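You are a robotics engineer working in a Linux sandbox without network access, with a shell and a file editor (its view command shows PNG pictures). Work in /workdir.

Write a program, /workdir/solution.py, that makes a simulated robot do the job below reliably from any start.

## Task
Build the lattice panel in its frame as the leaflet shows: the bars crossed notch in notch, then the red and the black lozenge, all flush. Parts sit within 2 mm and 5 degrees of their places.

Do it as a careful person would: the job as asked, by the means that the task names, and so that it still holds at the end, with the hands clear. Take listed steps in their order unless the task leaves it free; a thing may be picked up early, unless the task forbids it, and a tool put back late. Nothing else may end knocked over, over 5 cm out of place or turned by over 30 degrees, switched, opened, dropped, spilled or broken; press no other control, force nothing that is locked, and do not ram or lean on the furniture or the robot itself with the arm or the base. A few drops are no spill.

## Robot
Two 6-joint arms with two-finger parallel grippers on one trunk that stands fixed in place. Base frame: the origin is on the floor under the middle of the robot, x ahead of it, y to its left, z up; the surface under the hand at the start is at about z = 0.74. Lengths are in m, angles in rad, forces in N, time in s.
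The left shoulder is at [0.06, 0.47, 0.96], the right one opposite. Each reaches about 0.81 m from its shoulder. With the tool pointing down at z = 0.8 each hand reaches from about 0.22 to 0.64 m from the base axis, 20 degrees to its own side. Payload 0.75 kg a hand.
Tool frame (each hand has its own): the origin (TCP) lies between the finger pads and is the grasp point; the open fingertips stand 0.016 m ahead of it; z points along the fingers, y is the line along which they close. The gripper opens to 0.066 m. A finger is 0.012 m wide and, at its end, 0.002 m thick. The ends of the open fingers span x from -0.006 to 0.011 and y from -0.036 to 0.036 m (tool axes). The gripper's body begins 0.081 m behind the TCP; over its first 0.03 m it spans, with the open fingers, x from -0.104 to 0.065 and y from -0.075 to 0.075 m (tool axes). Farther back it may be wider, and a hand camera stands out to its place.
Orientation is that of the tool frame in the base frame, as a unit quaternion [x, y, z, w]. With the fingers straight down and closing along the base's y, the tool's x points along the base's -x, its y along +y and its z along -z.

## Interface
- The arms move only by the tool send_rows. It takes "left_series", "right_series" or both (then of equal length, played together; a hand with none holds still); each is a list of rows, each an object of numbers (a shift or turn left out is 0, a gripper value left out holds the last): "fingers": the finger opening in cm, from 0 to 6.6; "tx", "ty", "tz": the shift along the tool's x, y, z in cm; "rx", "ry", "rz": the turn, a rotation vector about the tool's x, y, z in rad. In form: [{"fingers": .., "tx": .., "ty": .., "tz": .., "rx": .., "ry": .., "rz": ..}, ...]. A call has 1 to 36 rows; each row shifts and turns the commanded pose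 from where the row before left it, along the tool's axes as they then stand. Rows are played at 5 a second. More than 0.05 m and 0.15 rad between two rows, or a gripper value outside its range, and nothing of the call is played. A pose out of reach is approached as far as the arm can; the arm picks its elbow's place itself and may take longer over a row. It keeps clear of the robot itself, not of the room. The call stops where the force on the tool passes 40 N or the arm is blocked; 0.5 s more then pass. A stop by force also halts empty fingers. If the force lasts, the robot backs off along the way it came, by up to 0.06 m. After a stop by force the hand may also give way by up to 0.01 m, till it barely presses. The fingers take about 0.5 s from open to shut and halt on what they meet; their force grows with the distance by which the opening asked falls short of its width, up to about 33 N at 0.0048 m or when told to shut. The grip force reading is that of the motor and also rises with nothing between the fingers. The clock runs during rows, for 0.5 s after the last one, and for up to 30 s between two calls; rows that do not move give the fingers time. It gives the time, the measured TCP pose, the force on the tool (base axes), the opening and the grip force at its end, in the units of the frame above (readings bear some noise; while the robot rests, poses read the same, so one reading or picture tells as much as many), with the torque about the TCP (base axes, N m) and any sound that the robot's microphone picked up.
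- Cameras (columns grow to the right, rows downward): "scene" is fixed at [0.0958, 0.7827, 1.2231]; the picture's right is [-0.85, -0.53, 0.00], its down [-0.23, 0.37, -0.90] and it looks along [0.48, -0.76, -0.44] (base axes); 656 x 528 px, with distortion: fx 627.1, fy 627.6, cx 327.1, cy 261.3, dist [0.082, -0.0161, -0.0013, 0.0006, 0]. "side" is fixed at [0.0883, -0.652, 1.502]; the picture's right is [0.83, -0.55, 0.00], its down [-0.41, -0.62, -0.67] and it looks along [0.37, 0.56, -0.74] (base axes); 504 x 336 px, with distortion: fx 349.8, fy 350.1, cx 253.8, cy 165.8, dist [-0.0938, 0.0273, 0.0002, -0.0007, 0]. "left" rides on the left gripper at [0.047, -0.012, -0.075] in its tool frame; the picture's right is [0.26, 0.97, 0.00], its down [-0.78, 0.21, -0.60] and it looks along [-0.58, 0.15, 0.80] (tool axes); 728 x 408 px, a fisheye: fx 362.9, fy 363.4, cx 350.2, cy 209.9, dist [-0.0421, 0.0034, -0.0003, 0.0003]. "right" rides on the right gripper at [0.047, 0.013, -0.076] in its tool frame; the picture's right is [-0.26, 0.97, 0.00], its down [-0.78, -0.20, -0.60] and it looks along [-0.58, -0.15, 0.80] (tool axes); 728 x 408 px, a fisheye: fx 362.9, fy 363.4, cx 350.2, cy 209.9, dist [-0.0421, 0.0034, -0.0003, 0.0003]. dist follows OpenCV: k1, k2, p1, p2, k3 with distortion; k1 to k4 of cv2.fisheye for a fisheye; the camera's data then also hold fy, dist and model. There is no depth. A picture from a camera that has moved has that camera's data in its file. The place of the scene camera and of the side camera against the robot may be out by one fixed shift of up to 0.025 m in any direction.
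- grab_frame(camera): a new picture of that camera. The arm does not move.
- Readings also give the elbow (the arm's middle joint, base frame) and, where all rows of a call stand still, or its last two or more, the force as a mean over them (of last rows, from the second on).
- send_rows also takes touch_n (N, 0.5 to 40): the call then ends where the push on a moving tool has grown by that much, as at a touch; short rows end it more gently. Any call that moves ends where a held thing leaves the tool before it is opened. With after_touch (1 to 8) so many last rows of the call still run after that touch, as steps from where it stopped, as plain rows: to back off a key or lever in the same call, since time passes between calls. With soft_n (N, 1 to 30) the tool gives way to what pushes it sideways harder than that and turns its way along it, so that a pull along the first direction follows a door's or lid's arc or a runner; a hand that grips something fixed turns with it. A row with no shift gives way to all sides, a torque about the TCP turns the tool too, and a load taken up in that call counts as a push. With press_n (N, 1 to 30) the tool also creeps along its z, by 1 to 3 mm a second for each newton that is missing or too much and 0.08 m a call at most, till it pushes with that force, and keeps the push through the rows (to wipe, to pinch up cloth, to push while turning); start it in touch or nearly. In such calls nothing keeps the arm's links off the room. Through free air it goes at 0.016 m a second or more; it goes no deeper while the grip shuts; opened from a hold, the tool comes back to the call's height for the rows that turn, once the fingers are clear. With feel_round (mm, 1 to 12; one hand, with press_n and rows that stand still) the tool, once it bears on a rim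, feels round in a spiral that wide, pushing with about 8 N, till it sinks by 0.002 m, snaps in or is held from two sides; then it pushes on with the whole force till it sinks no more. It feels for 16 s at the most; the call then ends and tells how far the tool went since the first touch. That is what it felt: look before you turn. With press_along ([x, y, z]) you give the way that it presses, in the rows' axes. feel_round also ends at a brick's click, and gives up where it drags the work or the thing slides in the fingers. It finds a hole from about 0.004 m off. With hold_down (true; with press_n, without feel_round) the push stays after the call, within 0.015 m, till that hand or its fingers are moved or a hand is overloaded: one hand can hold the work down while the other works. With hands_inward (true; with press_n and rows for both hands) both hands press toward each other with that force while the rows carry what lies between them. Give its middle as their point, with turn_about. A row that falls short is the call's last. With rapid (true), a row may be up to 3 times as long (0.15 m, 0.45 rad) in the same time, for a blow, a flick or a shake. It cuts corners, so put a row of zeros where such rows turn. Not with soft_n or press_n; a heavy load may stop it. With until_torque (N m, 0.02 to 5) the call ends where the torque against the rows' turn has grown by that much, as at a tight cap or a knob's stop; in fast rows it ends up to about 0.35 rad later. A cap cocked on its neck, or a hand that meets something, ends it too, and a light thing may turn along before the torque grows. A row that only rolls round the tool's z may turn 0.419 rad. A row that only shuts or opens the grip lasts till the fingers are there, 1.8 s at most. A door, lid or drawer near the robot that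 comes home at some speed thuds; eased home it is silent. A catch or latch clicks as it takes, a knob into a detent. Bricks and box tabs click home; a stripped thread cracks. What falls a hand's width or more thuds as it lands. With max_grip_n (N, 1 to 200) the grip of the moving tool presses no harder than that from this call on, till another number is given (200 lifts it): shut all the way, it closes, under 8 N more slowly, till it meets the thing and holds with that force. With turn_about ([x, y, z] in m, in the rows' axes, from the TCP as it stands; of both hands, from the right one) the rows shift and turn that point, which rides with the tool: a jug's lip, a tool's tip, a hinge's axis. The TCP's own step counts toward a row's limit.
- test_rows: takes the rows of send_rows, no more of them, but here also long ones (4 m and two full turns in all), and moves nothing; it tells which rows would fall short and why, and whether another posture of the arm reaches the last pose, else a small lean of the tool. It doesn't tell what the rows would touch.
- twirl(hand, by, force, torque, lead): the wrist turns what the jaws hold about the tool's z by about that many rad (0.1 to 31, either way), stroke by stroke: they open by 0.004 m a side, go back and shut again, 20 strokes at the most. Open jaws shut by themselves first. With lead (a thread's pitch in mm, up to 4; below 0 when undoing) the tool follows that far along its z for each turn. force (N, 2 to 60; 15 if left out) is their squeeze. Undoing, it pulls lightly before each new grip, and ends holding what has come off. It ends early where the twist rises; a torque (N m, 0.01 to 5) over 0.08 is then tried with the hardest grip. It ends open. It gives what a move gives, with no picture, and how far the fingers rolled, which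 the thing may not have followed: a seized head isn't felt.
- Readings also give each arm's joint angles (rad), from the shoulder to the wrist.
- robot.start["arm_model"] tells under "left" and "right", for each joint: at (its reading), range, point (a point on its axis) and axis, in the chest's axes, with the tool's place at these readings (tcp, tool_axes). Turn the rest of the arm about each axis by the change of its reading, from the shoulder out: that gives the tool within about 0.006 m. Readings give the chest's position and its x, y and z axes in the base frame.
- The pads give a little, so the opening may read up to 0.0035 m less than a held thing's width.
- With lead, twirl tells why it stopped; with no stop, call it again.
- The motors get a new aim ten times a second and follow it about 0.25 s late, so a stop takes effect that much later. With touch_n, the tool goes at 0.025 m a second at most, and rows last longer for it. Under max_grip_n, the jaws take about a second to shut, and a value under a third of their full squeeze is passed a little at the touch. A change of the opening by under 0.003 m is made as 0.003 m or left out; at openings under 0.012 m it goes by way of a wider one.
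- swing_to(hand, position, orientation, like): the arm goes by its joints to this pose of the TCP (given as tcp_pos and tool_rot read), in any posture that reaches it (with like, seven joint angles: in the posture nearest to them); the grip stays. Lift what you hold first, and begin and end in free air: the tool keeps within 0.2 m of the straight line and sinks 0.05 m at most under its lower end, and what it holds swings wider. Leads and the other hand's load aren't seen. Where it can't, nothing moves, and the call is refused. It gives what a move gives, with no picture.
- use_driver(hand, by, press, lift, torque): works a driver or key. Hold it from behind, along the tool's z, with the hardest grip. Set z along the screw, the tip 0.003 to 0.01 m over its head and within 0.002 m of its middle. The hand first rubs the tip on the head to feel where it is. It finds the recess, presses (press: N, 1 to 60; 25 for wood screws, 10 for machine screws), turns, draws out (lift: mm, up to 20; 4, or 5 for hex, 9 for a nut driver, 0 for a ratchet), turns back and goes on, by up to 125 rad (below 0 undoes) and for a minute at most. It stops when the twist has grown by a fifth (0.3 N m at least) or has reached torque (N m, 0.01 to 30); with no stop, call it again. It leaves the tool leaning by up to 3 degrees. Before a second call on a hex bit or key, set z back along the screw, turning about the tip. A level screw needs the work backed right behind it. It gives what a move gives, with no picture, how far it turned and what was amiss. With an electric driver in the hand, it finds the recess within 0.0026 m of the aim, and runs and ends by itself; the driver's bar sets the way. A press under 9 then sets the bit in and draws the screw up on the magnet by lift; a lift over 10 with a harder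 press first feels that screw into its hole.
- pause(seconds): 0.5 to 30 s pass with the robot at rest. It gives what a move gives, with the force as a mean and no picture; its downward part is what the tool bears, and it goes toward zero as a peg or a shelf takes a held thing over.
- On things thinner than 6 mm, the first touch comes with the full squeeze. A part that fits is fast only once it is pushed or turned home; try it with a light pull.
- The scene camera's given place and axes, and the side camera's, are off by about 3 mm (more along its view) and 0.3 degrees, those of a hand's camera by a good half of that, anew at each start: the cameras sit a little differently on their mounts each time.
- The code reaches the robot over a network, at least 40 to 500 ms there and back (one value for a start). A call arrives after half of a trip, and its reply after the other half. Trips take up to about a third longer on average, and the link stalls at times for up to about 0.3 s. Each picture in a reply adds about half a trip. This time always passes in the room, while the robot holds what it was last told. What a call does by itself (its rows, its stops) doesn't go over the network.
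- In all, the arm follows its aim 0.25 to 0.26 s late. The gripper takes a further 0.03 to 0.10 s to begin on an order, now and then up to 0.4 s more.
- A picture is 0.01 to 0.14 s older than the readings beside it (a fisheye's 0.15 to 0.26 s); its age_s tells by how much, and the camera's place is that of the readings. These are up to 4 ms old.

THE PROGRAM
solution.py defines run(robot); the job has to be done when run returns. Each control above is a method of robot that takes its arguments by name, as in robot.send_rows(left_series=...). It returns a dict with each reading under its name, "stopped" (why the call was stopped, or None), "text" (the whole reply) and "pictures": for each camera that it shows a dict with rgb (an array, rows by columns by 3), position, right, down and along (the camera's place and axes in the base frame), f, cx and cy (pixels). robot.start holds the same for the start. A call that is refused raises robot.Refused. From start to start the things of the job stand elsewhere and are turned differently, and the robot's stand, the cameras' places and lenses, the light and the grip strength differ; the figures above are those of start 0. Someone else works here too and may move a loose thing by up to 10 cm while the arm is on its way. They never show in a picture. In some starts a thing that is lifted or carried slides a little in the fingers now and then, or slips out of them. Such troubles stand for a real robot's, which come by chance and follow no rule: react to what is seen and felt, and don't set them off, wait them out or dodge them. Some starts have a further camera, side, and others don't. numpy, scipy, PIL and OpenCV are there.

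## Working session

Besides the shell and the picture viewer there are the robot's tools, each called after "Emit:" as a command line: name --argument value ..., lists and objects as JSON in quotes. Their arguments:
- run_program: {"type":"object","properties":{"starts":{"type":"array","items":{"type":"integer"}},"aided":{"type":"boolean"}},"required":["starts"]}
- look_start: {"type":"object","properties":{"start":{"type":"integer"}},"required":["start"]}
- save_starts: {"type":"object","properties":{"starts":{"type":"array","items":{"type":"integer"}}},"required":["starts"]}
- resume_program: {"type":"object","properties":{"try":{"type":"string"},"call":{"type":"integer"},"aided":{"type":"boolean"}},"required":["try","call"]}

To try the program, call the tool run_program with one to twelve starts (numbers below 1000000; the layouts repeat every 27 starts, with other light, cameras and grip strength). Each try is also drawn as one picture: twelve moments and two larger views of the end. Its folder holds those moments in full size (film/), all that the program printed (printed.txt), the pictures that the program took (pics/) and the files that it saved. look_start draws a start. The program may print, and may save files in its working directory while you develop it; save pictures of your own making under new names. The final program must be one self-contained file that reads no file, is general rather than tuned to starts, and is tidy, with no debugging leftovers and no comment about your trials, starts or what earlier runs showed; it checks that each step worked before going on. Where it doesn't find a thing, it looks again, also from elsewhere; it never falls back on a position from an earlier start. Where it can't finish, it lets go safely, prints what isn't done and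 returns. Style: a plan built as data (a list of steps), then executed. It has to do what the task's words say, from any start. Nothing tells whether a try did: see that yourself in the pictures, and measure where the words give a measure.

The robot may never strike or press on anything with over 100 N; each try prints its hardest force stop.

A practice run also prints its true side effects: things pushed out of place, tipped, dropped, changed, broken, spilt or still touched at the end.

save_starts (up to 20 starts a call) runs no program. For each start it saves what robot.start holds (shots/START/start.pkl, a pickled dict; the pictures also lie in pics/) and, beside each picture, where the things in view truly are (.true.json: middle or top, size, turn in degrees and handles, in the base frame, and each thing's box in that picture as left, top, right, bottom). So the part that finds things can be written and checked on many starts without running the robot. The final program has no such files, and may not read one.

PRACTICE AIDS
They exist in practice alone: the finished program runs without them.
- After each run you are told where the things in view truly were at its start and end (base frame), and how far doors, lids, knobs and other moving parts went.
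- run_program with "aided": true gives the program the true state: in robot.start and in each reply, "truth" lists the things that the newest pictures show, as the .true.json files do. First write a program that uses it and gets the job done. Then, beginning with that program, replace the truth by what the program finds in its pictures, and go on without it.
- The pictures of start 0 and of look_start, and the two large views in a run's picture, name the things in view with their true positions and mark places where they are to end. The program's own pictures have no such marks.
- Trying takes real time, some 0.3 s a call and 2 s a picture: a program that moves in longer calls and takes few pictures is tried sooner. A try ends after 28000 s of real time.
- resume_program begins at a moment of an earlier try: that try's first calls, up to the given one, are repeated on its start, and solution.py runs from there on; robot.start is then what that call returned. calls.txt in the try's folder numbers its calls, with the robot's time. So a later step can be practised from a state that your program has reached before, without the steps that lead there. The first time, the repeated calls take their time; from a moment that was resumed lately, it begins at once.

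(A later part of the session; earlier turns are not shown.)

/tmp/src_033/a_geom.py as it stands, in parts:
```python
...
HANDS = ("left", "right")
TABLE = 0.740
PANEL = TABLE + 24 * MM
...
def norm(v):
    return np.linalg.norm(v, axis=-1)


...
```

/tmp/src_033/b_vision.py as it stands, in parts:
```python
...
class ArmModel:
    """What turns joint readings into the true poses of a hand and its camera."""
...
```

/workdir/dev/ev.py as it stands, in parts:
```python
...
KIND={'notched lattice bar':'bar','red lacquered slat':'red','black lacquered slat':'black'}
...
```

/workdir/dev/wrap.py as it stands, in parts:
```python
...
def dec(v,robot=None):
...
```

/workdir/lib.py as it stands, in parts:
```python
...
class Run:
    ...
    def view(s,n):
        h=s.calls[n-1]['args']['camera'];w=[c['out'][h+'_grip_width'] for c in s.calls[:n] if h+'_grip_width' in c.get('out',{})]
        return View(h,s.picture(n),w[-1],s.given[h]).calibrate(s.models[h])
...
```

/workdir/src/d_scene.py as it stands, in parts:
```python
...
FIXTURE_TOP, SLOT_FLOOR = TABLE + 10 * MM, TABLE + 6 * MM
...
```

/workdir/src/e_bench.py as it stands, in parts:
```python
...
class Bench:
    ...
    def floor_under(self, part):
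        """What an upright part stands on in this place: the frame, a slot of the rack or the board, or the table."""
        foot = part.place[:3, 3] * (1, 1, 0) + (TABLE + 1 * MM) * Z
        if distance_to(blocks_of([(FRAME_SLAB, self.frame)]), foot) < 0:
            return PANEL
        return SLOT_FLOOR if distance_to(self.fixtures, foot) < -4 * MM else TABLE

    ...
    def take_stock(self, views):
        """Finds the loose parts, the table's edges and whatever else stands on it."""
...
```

```bash
cd /workdir && ls && ls dev src && md5sum solution.py dev/final_034.py && diff -r /tmp/src_033 src
```

```text
build.sh
dev
lib.py
pics
r
runs
shots
solution.py
src
start0
tt.py
v
dev:
a1.py
a2.py
a3.py
a4.py
b1.py
b2.py
b3.py
b4.py
b5.py
b6.py
c1.py
c2.py
c3.py
c4.py
cont.py
d1.py
d2.py
d3.py
d4.py
d5.py
d6.py
d7.py
d8.py
d9.py
drops.py
e.py
e1.py
e2.py
e3.py
e4.py
ed.py
ends.py
endsheet.py
endtruth.py
ev.py
f1.py
f2.py
f3.py
f4.py
f5.py
f6.py
f7.py
f8.py
film.py
final_034.py
g1.py
g2.py
g3.py
h1.py
i1.py
i2.py
i3.py
i4.py
i5.py
j1.py
j2.py
j3.py
k0.py
l1.py
lint.py
m1.py
mb.py
mkres.py
moves.py
n1.py
n2.py
n3.py
o1.py
o2.py
o3.py
o4.py
o5.py
o6.py
plot.py
pp.py
q1.py
q10.py
q11.py
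q12.py
q13.py
q2.py
q3.py
q4.py
q5.py
q6.py
q7.py
q8.py
q9.py
replay.py
res.py
rs.py
t1.py
t2.py
tmp.py
trs.py
trs2.py
v0.py
wrap.py
x1.py
x2.py
x20.py
x3.py
x4.py
x5.py

src:
a_geom.py
b_vision.py
c_arm.py
d_scene.py
e_bench.py
f_routes.py
g_skills.py
z_main.py
552224a0f2a688b8714f50414c4dda9a  solution.py
2851ab889186bcc5098232dcdec1f2d8  dev/final_034.py
diff -r /tmp/src_033/d_scene.py src/d_scene.py
130,131c130,131
< def find_fixtures(ground, bare, table, things):
<     """Blocks for what covers the table besides the known things: the low fixtures, and the leaflet."""
---
> def find_fixtures(ground, bare, table, things, load):
>     """Blocks for what covers the table besides the known things: the low fixtures with their load, and the leaflet."""
136c136,137
<     low = areas(ground, unexplained & (bare < SHOWS_TABLE) & (distance_to(leaflet, points) > 10 * MM))
---
>     covered = (bare < SHOWS_TABLE) | (distance_to(load, points) < 6 * MM)
>     low = areas(ground, unexplained & covered & (distance_to(leaflet, points) > 10 * MM))
diff -r /tmp/src_033/e_bench.py src/e_bench.py
122c122
<         on_table = [(FRAME_SLAB, self.frame)] + self.others()
---
>         on_table, in_slots = [(FRAME_SLAB, self.frame)] + self.others(), []
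131,132c131,133
<                     on_table += [] if mounted else [(part.shape, part.pose)]
<         self.fixtures, self.leaflet = find_fixtures(ground, bare, self.table, blocks_of(on_table))
---
>                     (in_slots if mounted else on_table).append((part.shape, part.pose))
>         if not self.filled:     # little shows of the rack once it is emptied
>             self.fixtures, self.leaflet = find_fixtures(ground, bare, self.table, blocks_of(on_table), blocks_of(in_slots))
diff -r /tmp/src_033/g_skills.py src/g_skills.py
79,81c79,80
<     if part.traced:
<         support, found = recognise([view], [part], scenery, (2, 2, 0.5))
<     else:
---
>     support, found = recognise([view], [part], scenery, (2, 2, 0.5))
>     if not part.traced:
86c85,88
<         support, found = max(options, key=lambda option: option[0])
---
>         score, other = max(options, key=lambda option: option[0])
>         doubtful = floor == PANEL or (other.roll != part.roll and score < PLAIN)     # a rail or a shadow may pass for a part
>         if score > support + 0.15 or not doubtful:
>             support, found = score, other
```

```bash
cd /workdir && cat dev/q11.py && cat dev/q13.py && cat dev/lib.py | head -80 && cat r build.sh
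```

```text
from ev import *
exec(open('dev/wrap.py').read().split('class Recorder')[0].split("BENCH.append(s)\nBench.__init__=_i")[1].split('def note')[0])
def state(R,call):
    n=[k for k in R.notes if 'state' in k and k['call']<call][-1];b=Bench({});b.__dict__.update(dec(n['state']));return b,n
if __name__=='__main__':
  ims=[]
  for run,call in [('035_start1025',130),('035_start269',139),('032_start245',145),('035_start1025',185)]:
    R=Run(run);b,n=state(R,call);v=R.view(call)
    print(run,[np.round(k['scores'],2) for k in R.notes if k['tag']=='options' and k['call']==call])
    part=min(b.loose,key=lambda p:norm(p.place[:3,3]-n['place'][:3,3]))
    scen=b.panel()+b.others(part)
    for g in level_guesses('bar',part.place,PANEL):
        s,p=recognise([v],[g],scen);print('  roll',g.roll,round(s,2),(gap(p.place,part.place)[:3]*1000).round(1),round(notch_contrast([v],p.pose),1))
        if g.roll==part.roll: ims.append(show(v,[(p.shape,p.pose)],2,scen=scen)[:,400:1100])
    ims.append(R.drawn(call,2)[:,400:1100])
  sheet(ims,4,scale=.6)
from q11 import *
from multiprocessing import Pool
# replay close looks with the new rule, where the old wide search was doubtful
def job(d):
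    R=Run(os.path.basename(d));out=[]
    for l in R.notes:
        if l['tag']!='loose': continue
        O=[k for k in R.notes if k['tag']=='options' and k['call']==l['call']]
        if len(O)==1 or (l['roll'][0]==l['roll'][1] and l['pose'][2,3]<PANEL): continue
        b,n=state(R,l['call']);v=R.view(l['call'])
        was=l['pose'][:3,3]-l['step'][:3]
        part=min(b.loose,key=lambda p:norm(p.place[:3,3]-was));p0=part.place.copy()
        try: ok=sight_loose(b,v,part)
        except Trouble: ok='astray'
        T=[x for x in R.calls[l['call']-1]['out'].get('truth',[]) if KIND.get(x['name'])==l['shape'] and norm(np.array(x['centre'])-was)<.04]
        new=gap(part.place,p0)
        if l['roll'][0]!=l['roll'][1] or norm((new-l['step'])[:3])>.0012 or ok is not True:
            out.append(' '.join(map(str,(d[5:],l['shape'],l['call'],'z%d'%(was[2]*1000),'old',l['roll'],(l['step'][:3]*1000).round(1),'new',ok,part.roll,(new[:3]*1000).round(1),round(new[5]/DEG,1),'true',[(((x['centre']-was)*1000).round().tolist(),x['tilt']) for x in T]))))
        else: out.append(None)
    return out
if __name__=='__main__':
    D=[d for d in sorted(glob.glob('runs/029*')+glob.glob('runs/03*')) if os.path.exists(d+'/log.pkl') and 'start204' not in d]
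    with Pool(4) as p: O=sum(p.map(job,D,1),[])
    print(len(O),'looks');print('\n'.join(o for o in O if o))
#!/bin/bash
cd /workdir; rm -f v/a.png; PYTHONPATH=$PYTHONPATH:/workdir python3 "$@"
#!/bin/bash
# build.sh [main.py] : dev build;  build.sh final : tidy build
cd /workdir
if [ "$1" = final ]; then cat src/[a-z]_*.py | grep -v '# dbg$' > solution.py
elif [ -n "$1" ]; then cat src/[a-y]_*.py $1 dev/wrap.py > solution.py
else cat src/[a-z]_*.py dev/wrap.py > solution.py; fi
python3 -c "compile(open('solution.py').read(),'s','exec')"; wc -l solution.pycat: dev/lib.py: No such file or directory
```

```bash
cd /workdir && cat lib.py && cat dev/ev.py | head -120 && cat src/e_bench.py && sed -n 90,160p src/d_scene.py
```

```text
import glob,pickle,time,json,sys,os
for _f in sorted(glob.glob('/workdir/src/[a-y]_*.py')): exec(compile(open(_f).read(),_f,'exec'))
from tt import truth
np.set_printoptions(precision=2,suppress=True,linewidth=170)
def oldviews(path): return [View(l['h'],l['pic'],l['r']) for l in pickle.load(open(path,'rb')) if 'pic' in l]
def big(v,z=2): return cv2.resize(v.rgb[...,::-1],None,fx=z,fy=z,interpolation=cv2.INTER_CUBIC)
def dots(im,uv,col,z=2,r=8):
    for u in uv:
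        if abs(u).max()<2000: cv2.circle(im,(int((u[0]+.5)*z*8-4),int((u[1]+.5)*z*8-4)),r,col,-1,cv2.LINE_AA,3)
    return im
def show(v,items,z=2,im=None,scen=()):
    im=big(v,z) if im is None else im
    for sh,pl in items:
        P,t,o,rim,seen=visible_edges(v,sh,pl,[s for s in list(items)+list(scen) if s[1] is not pl])
        if len(P)==0: continue
        f,n,good=find_edges(v,sh.cue,P,t,o,rim,2);uv=v.pixels(P);ok=good&(abs(((f-uv)*n).sum(1))<1.2)
        dots(im,uv[ok&rim],(0,255,0),z);dots(im,uv[ok&~rim],(255,255,0),z);dots(im,uv[~ok&rim],(0,0,255),z);dots(im,uv[~ok&~rim],(255,0,255),z,5)
    return im
def sheet(ims,n,name='v/a.png',scale=1):
    ims=list(ims);ims+=[ims[0]*0]*(-len(ims)%n)
    im=np.vstack([np.hstack(ims[i:i+n]) for i in range(0,len(ims),n)])
    cv2.imwrite(name,cv2.resize(im,None,fx=scale,fy=scale,interpolation=cv2.INTER_AREA))
def note(*a,**k): pass
class Run:
    def __init__(s,pat,base=None):
        s.dir=sorted(glob.glob(f'/workdir/runs/{pat}'))[-1];d=pickle.load(open(s.dir+'/log.pkl','rb'));s.__dict__.update(d)
        if base: b=Run(base);s.given,s.models=b.given,b.models
        else:
            s.given={h:inverse(read_pose(s.start,h))@camera_pose(s.pics[h]) for h in HANDS}
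            c=[n for n in s.notes if n['tag']=='cal'];s.models={h:ArmModel(**c[-1]['models'][h]) if c else ArmModel(h,s.given[h]) for h in HANDS}
        s.shots=[i+1 for i,c in enumerate(s.calls) if c['name']=='grab_frame']
        s.files=sorted([f for f in glob.glob(s.dir+'/pics/*.png') if '/000_' not in f],key=lambda f:int(os.path.basename(f).split('_')[0]))
        if base: s.files=s.files[-len(s.shots):]
    def picture(s,n):
        c=s.calls[n-1];h=c['args']['camera'];return dict(c['pics'][h],rgb=cv2.imread(s.files[s.shots.index(n)])[...,::-1].copy())
    def view(s,n):
        h=s.calls[n-1]['args']['camera'];w=[c['out'][h+'_grip_width'] for c in s.calls[:n] if h+'_grip_width' in c.get('out',{})]
        return View(h,s.picture(n),w[-1],s.given[h]).calibrate(s.models[h])
    def drawn(s,n,z=1):
        im=show(s.view(n),[(SHAPES[k['shape']],k['pose']) for k in s.notes if k['call']==n and 'shape' in k],z)
        cv2.putText(im,str(n),(5,20),0,.7,(0,255,255),2);return im
def surveyed(s):
    "views, models, frame of a recorded survey"
    if os.path.exists(f'/workdir/runs/007_start{s}') and not glob.glob(f'/workdir/runs/0[1-9][2-9]_start{s}'):
        L=[l for l in pickle.load(open(f'/workdir/runs/007_start{s}/log.pkl','rb')) if 'pic' in l]
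        M,F=pickle.load(open(f'/workdir/v/cal{s}.pkl','rb'))
        V=[View(l['h'],l['pic'],.066,inverse(read_pose(l['r'],l['h']))@camera_pose(l['pic'])) for l in L]
        return [v.calibrate(M[v.hand]) for v in V],M,F
    for d in sorted(glob.glob(f'/workdir/runs/*_start{s}'))[::-1]:
        if os.path.exists(d+'/log.pkl') and any(n['tag']=='cal' for n in pickle.load(open(d+'/log.pkl','rb'))['notes']): break
    R=Run(os.path.basename(d));c=[n for n in R.notes if n['tag']=='cal'][0]
    return [R.view(n) for n in R.shots if n<=c['call']],R.models,c['frame']
from lib import *
# end state by the truth in the log: worst error of each slot's part; and things that moved by themselves
KIND={'notched lattice bar':'bar','red lacquered slat':'red','black lacquered slat':'black'}
def frames(R): return [(i+1,c['out']['truth']) for i,c in enumerate(R.calls) if c.get('out',{}).get('truth')]
if __name__=='__main__':
  for d in sorted(glob.glob('runs/'+sys.argv[1])):
    if not os.path.exists(d+'/log.pkl'): continue
    R=Run(os.path.basename(d));last={};F0=None
    cal=[n for n in R.notes if n['tag']=='cal']
    y=yaw_of(cal[0]['frame']) if cal else 0
    for i,T in frames(R):
        f=[t for t in T if t['name']=='lattice frame']
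        if not f: continue
        f=f[0];F=level(*f['centre'][:2],PANEL,y+wrap(f['yaw']*DEG-y,np.pi/2));y=yaw_of(F);F0=F if F0 is None else F0
        for t in T:
            if t['name'] in KIND:
                p=carry(inverse(F),t['centre'])
                for k,s in enumerate(SLOTS):
                    if s.kind==KIND[t['name']] and norm(p-s.place[:3,3])<.012 and abs(wrap(t['yaw']*DEG-y-yaw_of(s.place),np.pi))<.3:
                        last[k]=(i,(p-s.place[:3,3])/MM,wrap(t['yaw']*DEG-y-yaw_of(s.place),np.pi)/DEG,min(t['tilt'],180-t['tilt']))
    if F0 is None: print(d[5:],'no truth');continue
    print(d[5:],len(last),'seen; oldest',min([v[0] for v in last.values()],default=0),'of',len(R.calls),'max xy %.1f z %.1f yaw %.0f tilt %.0f'%tuple(np.max([(norm(v[1][:2]),v[1][2],abs(v[2]),v[3]) for v in last.values()] or [(0,0,0,0)],0)),'frame moved %.0f mm %.0f deg'%(norm(gap(F,F0)[:2])/MM,gap(F,F0)[5]/DEG),'missing',[k for k in range(18) if k not in last])


# ---------------------------------------------------------------- the bench as the robot knows it

SIDE = {"left": 1, "right": -1}
TABLE_VIEWS = [(0.28, 0.40, 1.06, 0, -5), (0.43, 0.42, 1.06, 0, 0), (0.56, 0.40, 1.04, 0, 15),
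               (0.50, 0.14, 1.05, 0, 10), (0.40, 0.10, 1.06, 0, 0), (0.27, 0.12, 1.06, 0, -5)]
FRAME_VIEWS = [(-0.14, 0.02, 0.94, 45, 0), (-0.10, 0.03, 0.97, 0, 15), (-0.10, 0.10, 0.93, -45, 0), (-0.05, 0.16, 0.97, -90, 0)]
LEAST_MATCH = {"bar": 0.66, "red": 0.5, "black": 0.5}
CARRYING_HEIGHT = PANEL + 28 * MM
SWING = 0.18    # how far a held part may swing down in the fingers without harm, in rad

BODY = np.array([(x, y, z) for x in (-104, -20, 65) for y in (-75, 0, 75) for z in (-81, -111)]
                + list(itertools.product((-135, 75), (-80, 0, 80), (-135, -200)))) * MM
TRUNK_FRONT, TRUNK_TOP = 0.168, 0.93
FRAME_SLAB, FRAME_FLOOR = (Shape("frame", (264, 264, 24), [slab], [slab], 20)
                           for slab in (box(-132, 132, -132, 132, -24, top) for top in (0, -20)))


def finger_points(opening):
    """Points on both fingers in the tool's axes: across their outer faces and along their inner edges."""
    front, back = np.array([(8.3, 0.2), (-1.5, -0.36)])
    sections = [(front + (back - front) * t, (1.8, 0.435)) for t in (0, 0.25, 0.5, 0.75, 1)] + [(front, (0, 0.1)), (back, (0, 0.1))]
    points = np.array([(x[0] + x[1] * d, y[0] + y[1] * d, 15.5 - d) for x, y in sections for d in (0, 3, 6, 9, 12, 16, 20, 26, 34)])
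    points = points * MM + Y * opening / 2
    return np.concatenate([points, points * (1, -1, 1)])


def clear_of_trunk(points):
    """How far each point lies ahead of the trunk or over it."""
    return np.maximum(points[..., 0] - TRUNK_FRONT, points[..., 2] - TRUNK_TOP)


def resting_pose(hand):
    return hand_pose((0.25, 0.42 * SIDE[hand], 1.06))


class Bench:
    def __init__(self, arms):
        self.arms = arms
        self.frame = self.home = None
        self.surveys = 0
        self.filled, self.loose = [], []
        self.astray = []    # parts that are not where they were, with their last known places
        self.misses = []    # tool poses in which a grip failed
        self.table = np.zeros((0, 8, 4))
        self.fixtures, self.leaflet = np.zeros((0, 8, 4)), np.zeros((0, 3, 4))

    def panel(self):
        """The frame and the parts in it, as (shape, pose) pairs."""
        return [(SHAPES["frame"], self.frame)] + [(slot.shape, self.frame @ slot.pose) for slot in self.filled]

    def others(self, part=None):
        return [(other.shape, other.pose) for other in self.loose if other is not part]

    def obstacles(self, part=None):
        return np.concatenate([blocks_of(self.panel() + self.others(part)), self.fixtures])

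    def room(self, points, part=None):
        """How far points just over the table are from its edge and from all that is on it."""
        blocks = np.concatenate([blocks_of([(FRAME_SLAB, self.frame)] + self.others(part)), self.fixtures])
        return np.min([distance_to(blocks, points), distance_to(self.leaflet, points), -distance_to(self.table, points)], 0)

    def lacking(self, kind):
        """How many parts of a kind are neither in the frame, nor in a hand, nor known to lie about."""
        known = self.filled + self.loose + [arm.held for arm in self.arms.values() if arm.held]
        return sum(slot.kind == kind for slot in SLOTS) - sum(part.kind == kind for part in known)

    def floor_under(self, part):
        """What an upright part stands on in this place: the frame, a slot of the rack or the board, or the table."""
        foot = part.place[:3, 3] * (1, 1, 0) + (TABLE + 1 * MM) * Z
        if distance_to(blocks_of([(FRAME_SLAB, self.frame)]), foot) < 0:
            return PANEL
        return SLOT_FLOOR if distance_to(self.fixtures, foot) < -4 * MM else TABLE

    # ------------------------------------------------------------ getting about

    def cleared(self, arm, tool):
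        """The pose, lifted and drawn back until the hand and its load pass over the work, by the leaflet and the trunk."""
        points = carry(tool, np.concatenate([BODY, finger_points(OPEN)]))
        if arm.held:
            load = carry(arm.held.place, arm.held.outline)
            points = np.concatenate([points, carry(tool, load) - SWING * norm(load - TIP)[:, None] * Z])
        lift = max(0.0, CARRYING_HEIGHT - points[:, 2].min())
        body = carry(tool, BODY) + Z * lift
        back = (body[body[:, 2] < TRUNK_TOP + 8 * MM, 0] - TRUNK_FRONT - 4 * MM).min(initial=0.0)
        for planes in self.leaflet:
            depth = planes[:, 3] + 12 * MM - (points + Z * lift) @ planes[:, :3].T
            back += max(0.0, (depth / -planes[:, 0]).min(1).max())
        return within_reach(arm.hand, pose((-back, 0, lift)) @ tool)

    def travel(self, arm, target, fingers=None, alone=True):
        """Takes the hand up, across and down to the target, with the other arm out of the way."""
        for other in self.arms.values():
            if alone and other is not arm and norm(gap(other.tool, resting_pose(other.hand))[:3]) > 0.04:
                self.travel(other, resting_pose(other.hand), alone=False)
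        start, target = arm.tool, within_reach(arm.hand, target)
        up, over = self.cleared(arm, start), self.cleared(arm, target)
        legs = [arm.route(a, b) if norm(gap(a, b)) > 3 * MM else [] for a, b in ((start, up), (up, over), (over, target))]
        path = legs[0] + [self.cleared(arm, m) for m in legs[1]] + legs[2]
        arm.follow(path[:-1] + [target], None if arm.held else fingers, True)
        if norm(gap(arm.tool, target)[:3]) > 0.025:
            raise Trouble(f"the {arm.hand} arm did not get through")

    def take_views(self, arm, spots, origin=(0, 0)):
        views, side = [], SIDE[arm.hand]
        for x, y, z, yaw, lean in spots:
            target = hand_pose((origin[0] + x, origin[1] + y * side, z), yaw * side * DEG, lean * DEG)
            self.travel(arm, self.cleared(arm, target), OPEN)
            views.append(arm.look())
        return views

    # ------------------------------------------------------------ finding things

    def take_stock(self, views):
        """Finds the loose parts, the table's edges and whatever else stands on it."""
        ground = Ground(0.16, 0.96, -0.72, 0.76)
        bare = ground.bare(views)
        self.table = upright_block(areas(ground, bare > SHOWS_TABLE)[0], TABLE + 1)[None]
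        unmoved = [part for part in self.loose if not part.traced and still_there(views, part)]
        self.loose = [part for part in self.loose if part.traced]
        on_table, in_slots = [(FRAME_SLAB, self.frame)] + self.others(), []
        for kind in ("bar", "red", "black"):
            for rough in self.candidates(views, kind, [part.place for part in unmoved if part.kind == kind]):
                near = showing(views, Part(kind, rough), 4)
                if near:
                    mounted = stands_on_fixture(ground, bare, rough, SHAPES[kind].size[0])
                    floor = PANEL if self.floor_under(Part(kind, rough)) == PANEL else SLOT_FLOOR if mounted else TABLE
                    part = recognise(near, level_guesses(kind, rough, floor))[1]
                    self.loose.append(part)
                    (in_slots if mounted else on_table).append((part.shape, part.pose))
        if not self.filled:     # little shows of the rack once it is emptied
            self.fixtures, self.leaflet = find_fixtures(ground, bare, self.table, blocks_of(on_table), blocks_of(in_slots))
        note("stock", loose=[vars(p).copy() for p in self.loose], fixtures=self.fixtures, leaflet=self.leaflet, table=self.table, frame=self.frame)  # dbg

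    def candidates(self, views, kind, sure):
        """The likeliest places of the lacking parts of a kind: first the sure ones, last those where one was looked for in vain."""
        known = sure + [part.place for part in self.loose + [slot.moved(self.frame) for slot in self.filled] if part.kind == kind]
        apart = lambda place, others: all(norm(gap(place, other)[:2]) > 15 * MM for other in others)
        on_rail = lambda place: FRAME_IN - 4 * MM < np.abs(carry(inverse(self.frame), place[:3, 3])).max() < FRAME_OUT
        height, step = (TABLE + 24 * MM, 2) if kind == "bar" else (TABLE + 12 * MM, 6)
        found = Ground(0.2, 0.87, -0.7, 0.7).matches(views, SHAPES[kind], height, np.arange(0, 180, step) * DEG, 14)
        found = [place for score, place in found if score > LEAST_MATCH[kind] and place[0, 3] < 0.825
                 and distance_to(self.table, place[:3, 3]) < 0 and apart(place, known) and not (kind == "bar" and on_rail(place))]
        found.sort(key=lambda place: not apart(place, [part.place for part in self.astray]))
        return (sure + found)[:self.lacking(kind)]

    def stray_guesses(self, views, lost, radius, count=5):
        """The ways of lying within the radius that best explain what the views show besides the known things."""
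        ground = Ground.around(lost.place, 1.5 * radius + lost.size[0] / 2)
        blocks = blocks_of(self.panel() + self.others() + [(FRAME_FLOOR, self.frame)])
        yaw_step, along_step = (1.5 * DEG, 9 * MM) if lost.kind == "bar" else (5 * DEG, 4.5 * MM)
        offsets = np.array(list(itertools.product(np.arange(-radius, radius, along_step), np.arange(-radius, radius, 2.5 * MM))))
        offsets, guesses = offsets[norm(offsets) < radius], []
        for part in (Part(lost.kind, lost.place, roll) for roll in (0, 1)):
            heights, options = relief(ground, blocks, part.size[1] / 4), []
            with_fixtures = np.maximum(heights, relief(ground, self.fixtures, 0))
            for yaw in np.arange(0, np.pi, yaw_step):
                middles = lost.place[:2, 3] + offsets @ turn(-Z * yaw)[:2, :2]
                low, high = (resting_places(ground, under, part, middles, yaw) for under in (heights, with_fixtures))
                places = np.concatenate([low, high[high[:, 2, 3] > low[:, 2, 3] + 2 * MM]])
                poses = places @ part.at(np.eye(4)).pose
                scores = sum(rough_scores(view, part.shape, poses) for view in views)
                options += [(scores[k], places[k]) for k in np.argsort(-scores)[:3]]
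            places = []
            for _, place in sorted(options, key=lambda option: -option[0]):
                if all(norm(gap(place, other) * (1, 1, 1, 0, 0, part.size[0] / 2)) > 6 * MM for other in places):
                    places.append(place)
            guesses += [part.at(place) for place in places[:count]]
        return guesses


def distance_to(blocks, points):
    """How far each point lies outside the nearest block; negative inside one."""
    out = np.full(points.shape[:-1], np.inf)
    for planes in blocks:
        out = np.minimum(out, (points @ planes[:, :3].T - planes[:, 3]).max(-1))
    return out


def upright_block(points, top):
    """The smallest box round these points of the table."""
    corners = cv2.boxPoints(cv2.minAreaRect((points / MM).astype(np.float32))).astype(float) * MM
    return planes_of((corners[cv2.convexHull(corners.astype(np.float32), returnPoints=False)[:, 0]], TABLE - 1, top))


def leaflet_block(points):
    """A wedge round the leaflet, given its footprint: the face that leans back, and two flanks."""
    hull = cv2.convexHull((points / MM).astype(np.float32))
    corners = cv2.approxPolyDP(hull, 8, True)[:, 0].astype(float) * MM
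    a, b = max(zip(corners, np.roll(corners, -1, 0)), key=lambda e: min(e[0][1] - e[1][1], 0.25) * 10 - e[0][0] - e[1][0])
    facing = unit(np.cross(np.r_[b - a, 0], Z))
    normals = [facing * np.sin(LEAFLET_SLOPE) + Z * np.cos(LEAFLET_SLOPE), turn(-Z * 60 * DEG) @ facing, turn(Z * 60 * DEG) @ facing]
    return np.array([np.r_[n, n @ np.r_[p, TABLE]] for n, p in zip(normals, (a, a, b))])


def areas(ground, mask):
    """The connected stretches of a map as sets of points, largest first, without threads and slivers."""
    count, labels = cv2.connectedComponents(cv2.morphologyEx(mask.astype(np.uint8), cv2.MORPH_OPEN, np.ones((5, 5), np.uint8)))
    found = sorted((ground.points[labels == k] for k in range(1, count)), key=len, reverse=True)
    return [area for area in found if min(cv2.minAreaRect(area.astype(np.float32))[1]) > 22 * MM]


def stands_on_fixture(ground, bare, place, length):
    """Whether something covers the table on both sides of a part, as the rack and the board do."""
    along = np.arange(-length / 2, length / 2, CELL)[:, None] * X
    sides = [lookup(bare, ground.cells(carry(place, along + side * 17 * MM * Y))) for side in (1, -1)]
    return (np.maximum(*sides) < SHOWS_TABLE).sum() * CELL > min(0.4 * length, 30 * MM)


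def find_fixtures(ground, bare, table, things, load):
    """Blocks for what covers the table besides the known things: the low fixtures with their load, and the leaflet."""
    points = ground.at_height(TABLE + 5 * MM)
    unexplained = (distance_to(table, points) < -15 * MM) & (distance_to(things, points) > 6 * MM)
    far = areas(ground, unexplained & (bare < PLAINLY_TABLE) & (points[..., 0] > 0.6))
    leaflet = [leaflet_block(area) for area in far if area[:, 0].max() > 0.88 and np.ptp(area[:, 1]) > 0.3][:1]
    covered = (bare < SHOWS_TABLE) | (distance_to(load, points) < 6 * MM)
    low = areas(ground, unexplained & covered & (distance_to(leaflet, points) > 10 * MM))
    return np.reshape([upright_block(area, FIXTURE_TOP) for area in low], (-1, 8, 4)), np.reshape(leaflet, (-1, 3, 4))


def showing(views, part, count):
    """The nearest views that show most of a part."""
    views = [v for v in views if lookup(v.clear, v.pixels(carry(part.place, part.outline * 0.8))).mean() > 0.6]
    return sorted(views, key=lambda v: norm(v.eye - part.place[:3, 3]))[:count]


def level_guesses(kind, rough, floor):
    """The ways a part can lie level on this floor. Only one that stands on edge goes into a fixture's slot."""
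    guesses = [Part(kind, rough, roll) for roll in range(4 if kind == "bar" else 2)]
    return [part.at(level(*rough[:2, 3], (FIXTURE_TOP if part.flat and floor == SLOT_FLOOR else floor) + part.size[2] / 2, yaw_of(rough)))
            for part in guesses]


def recognise(views, guesses, scenery=(), shift=(4, 3, 0.5), tilt=(0.3, 0.2)):
    """The score and the part that the views bear out best, near one of the guesses; each of them has another roll."""
    options = {}
    for guess in guesses:
        part = guess.at(guess.place)
        doubt = spread(part.place, shift, (*tilt, 1 if part.kind == "bar" else 3))
        part.pose, score = search(views, part.shape, part.pose, doubt, scenery)
```

```bash
cd /workdir && cat dev/wrap.py; cat dev/q12.py; grep -n "take_stock\|floor_under" src/*.py
```

```text
NOTES=[];CALLS=[];BENCH=[]
_init=Bench.__init__
def _i(s,*a): _init(s,*a);BENCH.append(s)
Bench.__init__=_i
def enc(v):
    if isinstance(v,Part): return ('slot',SLOTS.index(v)) if v in SLOTS else ('part',v.kind,v.place,v.roll,v.traced)
    if isinstance(v,ArmModel): return ('model',dict(vars(v)))
    if isinstance(v,Arm): return ('arm',{k:enc(x) for k,x in vars(v).items() if k!='robot'})
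    if isinstance(v,list): return [enc(x) for x in v]
    if isinstance(v,dict): return {k:enc(x) for k,x in v.items()}
    return v.copy() if isinstance(v,np.ndarray) else v
def dec(v,robot=None):
    if isinstance(v,tuple) and v and isinstance(v[0],str):
        if v[0]=='slot': return SLOTS[v[1]]
        if v[0]=='part': return Part(*v[1:])
        if v[0]=='model': return ArmModel(**v[1])
        if v[0]=='arm':
            a=Arm.__new__(Arm);a.__dict__.update(dec(v[1]));a.robot=robot;return a
    if isinstance(v,list): return [dec(x,robot) for x in v]
    if isinstance(v,dict): return {k:dec(x,robot) for k,x in v.items()}
    return v
def restore(state,robot):
    import base64,pickle
    b=Bench({});b.__dict__.update(dec(pickle.loads(base64.b64decode(state)),robot));return b
def note(tag,**k):
    if BENCH and tag in('step','pick','insert','set_down','trouble','drag','stock','slide','trace'): k['state']=enc(vars(BENCH[-1]))
    NOTES.append(dict(tag=tag,call=len(CALLS),**k))
class Recorder:
    def __init__(s,robot): s.r=robot;s.start=robot.start;s.Refused=robot.Refused
    def __getattr__(s,name):
        def f(**k):
            try: out=getattr(s.r,name)(**k)
            except s.Refused as e:
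                CALLS.append(dict(name=name,args=k,refused=str(e)));raise
            CALLS.append(dict(name=name,args=k,out={a:b for a,b in out.items() if a!='pictures'},pics={c:{a:b for a,b in p.items() if a!='rgb'} for c,p in (out.get('pictures') or {}).items()}))
            if len(CALLS)%100==0: dump(s)
            return out
        return f
def dump(s):
    import pickle
    pickle.dump(dict(start={a:b for a,b in s.start.items() if a!='pictures'},pics={c:{a:b for a,b in p.items() if a!='rgb'} for c,p in s.start['pictures'].items()},calls=CALLS,notes=NOTES),open('log.pkl','wb'))
_run=run
def run(robot):
    import time,traceback;t=time.time();r=Recorder(robot)
    try: _run(r)
    except Exception: print(traceback.format_exc()[-900:])
    dump(r);print('real %.0f cpu %.0f calls %d'%(time.time()-t,time.process_time(),len(CALLS)))
from q11 import *
# close looks that disagreed with the belief: who was right?
tot=0
for d in sorted(glob.glob('runs/029*')+glob.glob('runs/03*')):
    if not os.path.exists(d+'/log.pkl'): continue
    R=Run(os.path.basename(d))
    for l in R.notes:
        if l['tag']!='loose': continue
        tot+=1
        big=norm(l['step'][:2])>.007 or norm(l['step'][3:])>7*DEG
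        if l['roll'][0]==l['roll'][1] and not big and l['support']>.42: continue
        if abs(l['step'][2]+.006)<.001 and l['shape']=='bar' and l['roll'][0]==l['roll'][1]: continue
        O=[np.round(k['scores'],2).tolist() for k in R.notes if k['tag']=='options' and k['call']==l['call']]
        if len(O)==1: continue
        was=l['pose'][:3,3]-l['step'][:3]
        T=[x for x in R.calls[l['call']-1]['out'].get('truth',[]) if KIND.get(x['name'])==l['shape'] and norm(np.array(x['centre'])-was)<.04]
        put=any(n['tag']=='set_down' and n['call']<l['call'] and norm(n['spot'][:2,3]-was[:2])<.008 for n in R.notes)
        print(d[5:],l['shape'],l['call'],'put' if put else '','surv',sum(n['tag']=='stock' and n['call']<l['call'] for n in R.notes),l['roll'],'%.2f'%l['support'],O[:2],(l['step'][:3]*1000).round().tolist(),round(l['step'][5]/DEG),'| was z %d'%(was[2]*1000),'true',[(((x['centre']-was)*1000).round().tolist(),x['tilt']) for x in T])
print(tot)
src/e_bench.py:69:    def floor_under(self, part):
src/e_bench.py:115:    def take_stock(self, views):
src/e_bench.py:128:                    floor = PANEL if self.floor_under(Part(kind, rough)) == PANEL else SLOT_FLOOR if mounted else TABLE
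src/f_routes.py:58:    floor = bench.floor_under(part)
src/f_routes.py:199:        if part.flat and bench.floor_under(part) == TABLE:
src/g_skills.py:78:    scenery, floor = bench.panel() + bench.others(part), bench.floor_under(part)
src/z_main.py:23:    bench.take_stock(views)
src/z_main.py:44:    bench.take_stock(views)
src/z_main.py:89:        urgent = [part for part in parts if part.traced or bench.floor_under(part) == PANEL]     # they may lie on something
```

```bash
cd /workdir && cat src/z_main.py && cat > dev/q14.py <<'E'
from q11 import *
from multiprocessing import Pool
# replay first survey's take_stock; compare fixtures old/new and floors
def size(planes):
    n=planes[:, :3];side=[k for k in range(len(planes)) if abs(n[k,2])<.5 and norm(n[k])>.5]
    out=[]
    for i in side:
        for j in side:
            if i<j and n[i]@n[j]<-.99: out.append(round((planes[i,3]+planes[j,3])*1000))
    return sorted(set(out))
def job(d):
    R=Run(os.path.basename(d))
    st=[n for n in R.notes if n['tag']=='stock'][0];c=[n for n in R.notes if n['tag']=='cal'][0]
    R.models={h:ArmModel(**c['models'][h]) for h in HANDS}
    V=[R.view(n) for n in R.shots if n<=st['call']]
    b=Bench({});b.frame=st['frame'];b.take_stock(V)
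    o=Bench({});o.__dict__.update(dec(st['state']))
    def fl(b): return ''.join({SLOT_FLOOR:'S',TABLE:'t',PANEL:'P'}[b.floor_under(p)] if p.kind=='bar' else {SLOT_FLOOR:'s',TABLE:'_',PANEL:'p'}[b.floor_under(p)] for p in b.loose)
    return f"{d[5:]} old {[size(p) for p in o.fixtures]} {fl(o)} | new {[size(p) for p in b.fixtures]} {fl(b)} z {sorted(set(round(p.place[2,3]*1000) for p in b.loose))}"
if __name__=='__main__':
    D=[d for p in sys.argv[1:] for d in sorted(glob.glob('runs/'+p)) if os.path.exists(d+'/log.pkl')]
    with Pool(2) as p:
        for o in p.imap(job,D,1): print(o,flush=True)
E
time timeout 560 ./r dev/q14.py 029_start158 030_start169 '035*'
```

```text
# ---------------------------------------------------------------- the steps

def look_over(bench):
    """Photographs the table, calibrates both arms on the frame and takes stock."""
    views = []
    for hand in ("right", "left"):
        bench.arms[hand].jump(resting_pose(hand))
    for arm in bench.arms.values():
        own = bench.take_views(arm, TABLE_VIEWS)
        arm.model.cast = colour_cast(own)
        views += [view.calibrate(arm.model) for view in own]
        views += bench.take_views(arm, FRAME_VIEWS, find_frame(views)[1][:2, 3])
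    models, bench.frame, sightings = calibrate(views, {hand: arm.model for hand, arm in bench.arms.items()})
    for hand, arm in bench.arms.items():
        if sum(view.hand == hand for view, *_ in sightings) < 2:
            raise Trouble(f"the {hand} camera does not make out the frame")
    for hand, arm in bench.arms.items():
        arm.model = models[hand]
    note("cal", models={h: vars(models[h]) for h in HANDS}, frame=bench.frame, n=len(sightings))  # dbg
    bench.home = bench.frame
    bench.take_stock(views)


def look_again(bench):
    """Finds the frame and the loose parts anew, from other places than the last time."""
    bench.surveys += 1
    origin = 0.035 * turn(Z * 2.4 * bench.surveys)[:2, 0]
    views = [view for arm in bench.arms.values() for view in bench.take_views(arm, TABLE_VIEWS, origin)]
    rough = find_frame(views)[1]
    rough = level(*rough[:3, 3], yaw_of(bench.frame) + wrap(yaw_of(rough) - yaw_of(bench.frame), np.pi / 2))
    moved = gap(rough, bench.frame)
    if norm(moved[:2]) > 6 * MM or abs(moved[5]) > 3 * DEG:
        bench.frame = rough
    if norm(moved[:2]) > 20 * MM:
        bench.home = nudged(bench.home, moved)
    for arm in bench.arms.values():
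        views += bench.take_views(arm, FRAME_VIEWS[1:3], bench.frame[:2, 3])
        sight_frame(bench, views[-2], arm.held and arm.held.moved(views[-2].tool))
    for lost in bench.astray[::-1]:
        if bench.lacking(lost.kind) < 1 or trace(bench, lost):
            bench.astray.remove(lost)
    bench.take_stock(views)


def get_hold(bench, choose):
    """Gets a part into a hand by the way that choose() names; gives that arm."""
    for _ in range(6):
        take = choose()
        if take is None or not np.isfinite(take.cost):
            raise Trouble("no such part is in sight and within reach")
        if take.grip is None:
            push_clear(bench, take.part)
        elif pick(bench, take):
            return take.arm
    raise Trouble("the part cannot be taken")


def move_frame(bench, shift):
    """Stands aside what is in the way, then shifts the frame."""
    for part in in_the_way(bench, shift):
        arm = get_hold(bench, lambda: best_take(bench, part))
        spots, costs = free_spots(bench, arm.held, [swept_block(bench, shift)])
        set_down(bench, arm, spots, costs + 3 * norm(spots[:, :2, 3] - bench.frame[:2, 3] - shift[:2]))
    drag_frame(bench, shift)


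def bring_within_reach(bench, slots):
    shift = best_shift(bench, slots)
    if shift.any():
        move_frame(bench, shift)


def fill(bench, slot):
    """Fetches a part for the slot and fits it, standing it down for a new grip or the other hand where that helps."""
    for part in [part for part in bench.loose if part.lies_like(slot.moved(bench.frame))]:     # it fell into its place
        bench.loose.remove(part)
        bench.astray.append(part)
        see_home(bench, slot)
    reachable = any(np.isfinite(seat_costs(bench, arm, slot, grips(slot)[0]).min()) for arm in bench.arms.values())
    if slot not in bench.filled and not reachable:
        bring_within_reach(bench, [slot] + [other for other in SLOTS if other is not slot and other not in bench.filled])
    for _ in range(5):
        if slot in bench.filled:
            return
        relay = Relay(bench, slot)
        parts = [part for part in bench.loose if part.kind == slot.kind and (part.flat or part.roll == slot.roll)]
        urgent = [part for part in parts if part.traced or bench.floor_under(part) == PANEL]     # they may lie on something
        arm = get_hold(bench, lambda: min((best_take(bench, part, relay.finish) for part in parts),
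                                          key=lambda take: take.cost - 20 * (take.part in urgent), default=None))
        if arm.held.flat:
            if not np.isfinite(passing_costs(arm, arm.held, inverse(arm.held.place)[None], slot)[0]):
                set_down(bench, arm, *laying_spots(bench, arm.held.moved(arm.tool), slot))
                continue
            arm = hand_over(bench, arm)
        grip = inverse(arm.held.place)[None]
        by_spot = (relay.onward + spot_costs(bench, arm, relay.spots, grip)[..., 0]).min(initial=np.inf)
        if held_seat_costs(bench, arm, slot).min() < by_spot + 1 and insert(bench, arm, slot):
            see_home(bench, slot)
        else:
            relay = Relay(bench, slot)
            set_down(bench, arm, relay.spots, relay.onward + 1.5 * norm(relay.spots[:, :2, 3] - arm.tool[:2, 3]))
    if slot not in bench.filled:
        raise Trouble("the part does not go in")


def put_frame_back(bench):
    shift = 0 * X if bench.home is None else gap(bench.home, bench.frame)[:3] * (1, 1, 0)
    if norm(shift) > 25 * MM:
        shares = [share for share in np.arange(0.9, 0.1, -0.1) if can_shift(bench, share * shift)]
        if shares:
            move_frame(bench, shift * shares[0])


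def withdraw(bench):
    for arm in bench.arms.values():
        bench.travel(arm, resting_pose(arm.hand), OPEN, alone=False)


def lift_hands(bench):
    """Opens a hand that has no proper hold, and lifts both clear."""
    for arm in bench.arms.values():
        if not holds(arm):
            bench.astray += [arm.held.moved(arm.tool)] if arm.held else []
            arm.held = None
            arm.set_fingers(min(OPEN, max(arm.opening + 8 * MM, RELEASE)))
    for arm in bench.arms.values():
        if arm.tool[2, 3] < 0.85:
            arm.glide(raised(arm.tool, 45 * MM))
        arm.jump(bench.cleared(arm, raised(arm.tool, 10 * MM)))


def empty_hands(bench):
    for arm in bench.arms.values():
        if holds(arm):
            spots, costs = free_spots(bench, arm.held)
            set_down(bench, arm, spots, costs + 3 * norm(spots[:, :2, 3] - arm.tool[:2, 3]))


@dataclass
class Step:
    text: str
    action: object
    arguments: tuple = ()


def slot_name(slot):
    name = ("lower bar", "", "upper bar")[slot.roll] if slot.kind == "bar" else NAMES[slot.kind]
    return f"{name} {[other for other in SLOTS if (other.kind, other.roll) == (slot.kind, slot.roll)].index(slot) + 1}"


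PLAN = [Step("look over the table", look_over),
        Step("bring the frame within reach", bring_within_reach, (SLOTS,)),
        *[Step(f"fit {slot_name(slot)}", fill, (slot,)) for slot in SLOTS],
        Step("put the frame back", put_frame_back),
        Step("take the hands away", withdraw)]
LETTING_GO = [Step("lift the hands", lift_hands), Step("put down what they hold", empty_hands)]
GIVING_UP = [*LETTING_GO, PLAN[-2], *LETTING_GO, PLAN[-1]]


def attempt(robot, bench, step, tries=7):
    """Does a step. After any trouble it looks again, puts down what it holds and has another go."""
    for count in range(tries):
        try:
            if count:
                lift_hands(bench)
            if count and bench.home is not None:
                look_again(bench)
                empty_hands(bench)
            note("step", text=step.text)  # dbg
            step.action(bench, *step.arguments)
            return True
        except (Trouble, robot.Refused, ValueError, IndexError) as trouble:     # the last two: a search found nothing
            print(f"{step.text}: {trouble}")
            note("trouble", text=str(trouble))  # dbg
            if isinstance(trouble, (ValueError, IndexError)): print(__import__("traceback").format_exc()[-700:])  # dbg
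    return False


def run(robot):
    bench = Bench({hand: Arm(robot, hand) for hand in HANDS})
    for index, step in enumerate(PLAN):
        if not attempt(robot, bench, step):
            print("Not done: " + ", ".join(left.text for left in PLAN[index:-1]))
            for last in GIVING_UP:
                attempt(robot, bench, last, 1)
            return
    print("The panel is built.")
029_start158 old [[216, 224], [77, 255], [139, 262], [50, 213], [61, 96]] StSttt__ss______ss | new [[216, 224], [217, 251], [77, 255], [61, 96]] SSSSSt__ss______ss z [749, 750, 755, 756]
030_start169 old [[216, 222], [68, 250], [111, 217], [84, 222], [48, 50], [22, 34], [28, 46]] ttttSt__sss____s__ | new [[216, 222], [216, 252], [68, 250], [48, 50], [22, 34], [28, 46]] SSSSSS__sss____s__ z [749, 750, 755, 756, 757]
035_start1025 old [[216, 224], [206, 214]] SSSSSt_________sss | new [[216, 224], [214, 250]] SSSSSt_________sss z [749, 750, 755, 756]
035_start1033 old [[216, 224], [69, 250], [207, 217], [64, 100]] SSSSSS__ss____s_s_ | new [[216, 224], [217, 252], [69, 250], [64, 100]] SSSSSS__ss____s_s_ z [749, 750, 755, 756, 757]
035_start267 old [[218, 222], [220, 224], [62, 188], [58, 66]] SSSSSS_________ss_ | new [[218, 222], [220, 252], [62, 188], [58, 66]] SSSSSS_________ss_ z [749, 750, 756]
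035_start268 old [[214, 230], [219, 235], [65, 242], [60, 112]] SSSSSS__ss_____ss_ | new [[214, 230], [219, 251], [65, 242], [60, 112]] SSSSSS__ss_____ss_ z [749, 750, 755, 756, 757]
035_start269 old [[214, 224], [206, 213]] SSSSSt________s_ss | new [[214, 224], [214, 250]] SSSSSt________s_ss z [749, 750, 755, 756]
035_start270 old [[216, 224], [206, 218], [54, 246], [56, 68]] SSSSSt__ss___s_ss_ | new [[216, 224], [218, 251], [54, 246], [56, 68]] SSSSSt__ss___s_ss_ z [749, 750, 755, 756]
035_start271 old [[216, 224], [217, 237]] SSSSSS__ss____ss__ | new [[216, 224], [217, 250]] SSSSSS__ss____ss__ z [749, 750, 755, 756]
035_start272 old [[216, 224], [77, 254], [208, 216], [64, 95]] SSSSSt__s_s_______ | new [[216, 224], [216, 251], [77, 254], [64, 95]] SSSSSt__s_s_______ z [749, 750, 756]
035_start273 old [[214, 226], [220, 230], [65, 244], [64, 107]] SSSSSS___s___ss_s_ | new [[214, 226], [220, 251], [65, 244], [64, 107]] SSSSSS___s___ss_s_ z [749, 750, 755, 756]
035_start274 old [[216, 224], [70, 251], [203, 217], [68, 100]] SSSSSt___s__s____s | new [[216, 224], [217, 251], [70, 251], [68, 100]] SSSSSt___s__s____s z [749, 750, 755, 756]
035_start275 old [[214, 226], [221, 231], [63, 201], [66, 114]] SSSSSS___________s | new [[214, 226], [221, 252], [63, 201], [66, 114]] SSSSSS___________s z [749, 750, 755, 756]
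035_start276 old [[218, 222], [214, 231], [70, 251], [63, 99]] SSSSSS_________ss_ | new [[218, 222], [214, 252], [70, 251], [63, 99]] SSSSSS_________ss_ z [749, 750, 755, 756]
real	2m22.932s
user	4m37.027s
sys	0m3.686s
```

```bash
cd /workdir && cat > dev/q15.py <<'E'
from q11 import *
for run in ['029_start158','035_start1025','035_start269','035_start270','035_start272','035_start274','035_start267']:
    R=Run(run);st=[n for n in R.notes if n['tag']=='stock'][0]
    T={}
    for c in R.calls[:st['call']]:
        for t in c.get('out',{}).get('truth',[]):
            if KIND.get(t['name'])=='bar': T[tuple(np.round(t['centre'][:2],2))]=t
    print(run,[(np.round(np.array(t['centre'])*1000).astype(int).tolist(),t['tilt']) for t in T.values()])
    print('    ',[((p['place'][:3,3]*1000).round().astype(int).tolist(),p['roll']) for p in st['loose'] if p['kind']=='bar'])
E
./r dev/q15.py; grep -n "^TABLE\|^SLOT_FLOOR\|^PANEL\|SLOT_FLOOR *=" src/*.py
```

```text
029_start158 [([478, 299, 756], 180), ([472, 266, 756], 180), ([467, 232, 756], 180), ([461, 199, 756], 0), ([455, 165, 756], 0), ([528, 451, 750], 0)]
     [([469, 266, 756], 2), ([464, 233, 756], 2), ([475, 299, 756], 2), ([457, 198, 756], 0), ([452, 165, 756], 0), ([524, 450, 750], 0)]
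035_start1025 [([614, 335, 756], 180), ([614, 301, 756], 180), ([613, 267, 756], 180), ([649, 439, 750], 0), ([612, 199, 756], 0), ([611, 165, 756], 0)]
     [([615, 303, 756], 2), ([612, 166, 756], 0), ([616, 337, 756], 2), ([614, 269, 756], 2), ([613, 200, 756], 0), ([649, 440, 750], 0)]
035_start269 [([614, 335, 756], 180), ([614, 301, 756], 180), ([613, 267, 756], 180), ([649, 439, 750], 0), ([612, 199, 756], 0), ([611, 165, 756], 0)]
     [([614, 304, 756], 2), ([616, 338, 756], 2), ([612, 167, 756], 0), ([614, 270, 756], 2), ([612, 201, 756], 0), ([649, 441, 750], 0)]
035_start270 [([458, 359, 756], 180), ([456, 325, 756], 180), ([454, 291, 756], 180), ([451, 257, 756], 0), ([565, 425, 750], 0), ([447, 189, 756], 0)]
     [([457, 290, 756], 2), ([459, 324, 756], 2), ([461, 358, 756], 2), ([454, 256, 756], 0), ([449, 188, 756], 0), ([567, 424, 750], 0)]
035_start272 [([460, 315, 756], 180), ([460, 281, 756], 180), ([460, 247, 756], 180), ([535, 436, 750], 0), ([460, 179, 756], 0), ([460, 145, 756], 0)]
     [([466, 278, 756], 2), ([467, 311, 756], 2), ([466, 244, 756], 2), ([465, 175, 756], 0), ([465, 141, 756], 0), ([542, 433, 750], 0)]
035_start274 [([414, 379, 756], 180), ([416, 345, 756], 180), ([418, 311, 756], 180), ([470, 465, 750], 0), ([423, 244, 756], 0), ([425, 210, 756], 0)]
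     [([412, 344, 756], 2), ([415, 311, 756], 2), ([419, 243, 756], 0), ([421, 209, 756], 0), ([411, 378, 756], 2), ([468, 463, 750], 0)]
035_start267 [([562, 337, 756], 180), ([568, 303, 756], 180), ([574, 270, 756], 180), ([579, 236, 756], 0), ([585, 203, 756], 0), ([590, 169, 756], 0)]
     [([562, 337, 756], 2), ([568, 303, 756], 2), ([573, 269, 756], 2), ([590, 167, 756], 0), ([579, 235, 756], 0), ([585, 201, 756], 0)]
src/a_geom.py:19:TABLE = 0.740
src/a_geom.py:20:PANEL = TABLE + 24 * MM
src/d_scene.py:6:FIXTURE_TOP, SLOT_FLOOR = TABLE + 10 * MM, TABLE + 6 * MM
src/e_bench.py:6:TABLE_VIEWS = [(0.28, 0.40, 1.06, 0, -5), (0.43, 0.42, 1.06, 0, 0), (0.56, 0.40, 1.04, 0, 15),
```

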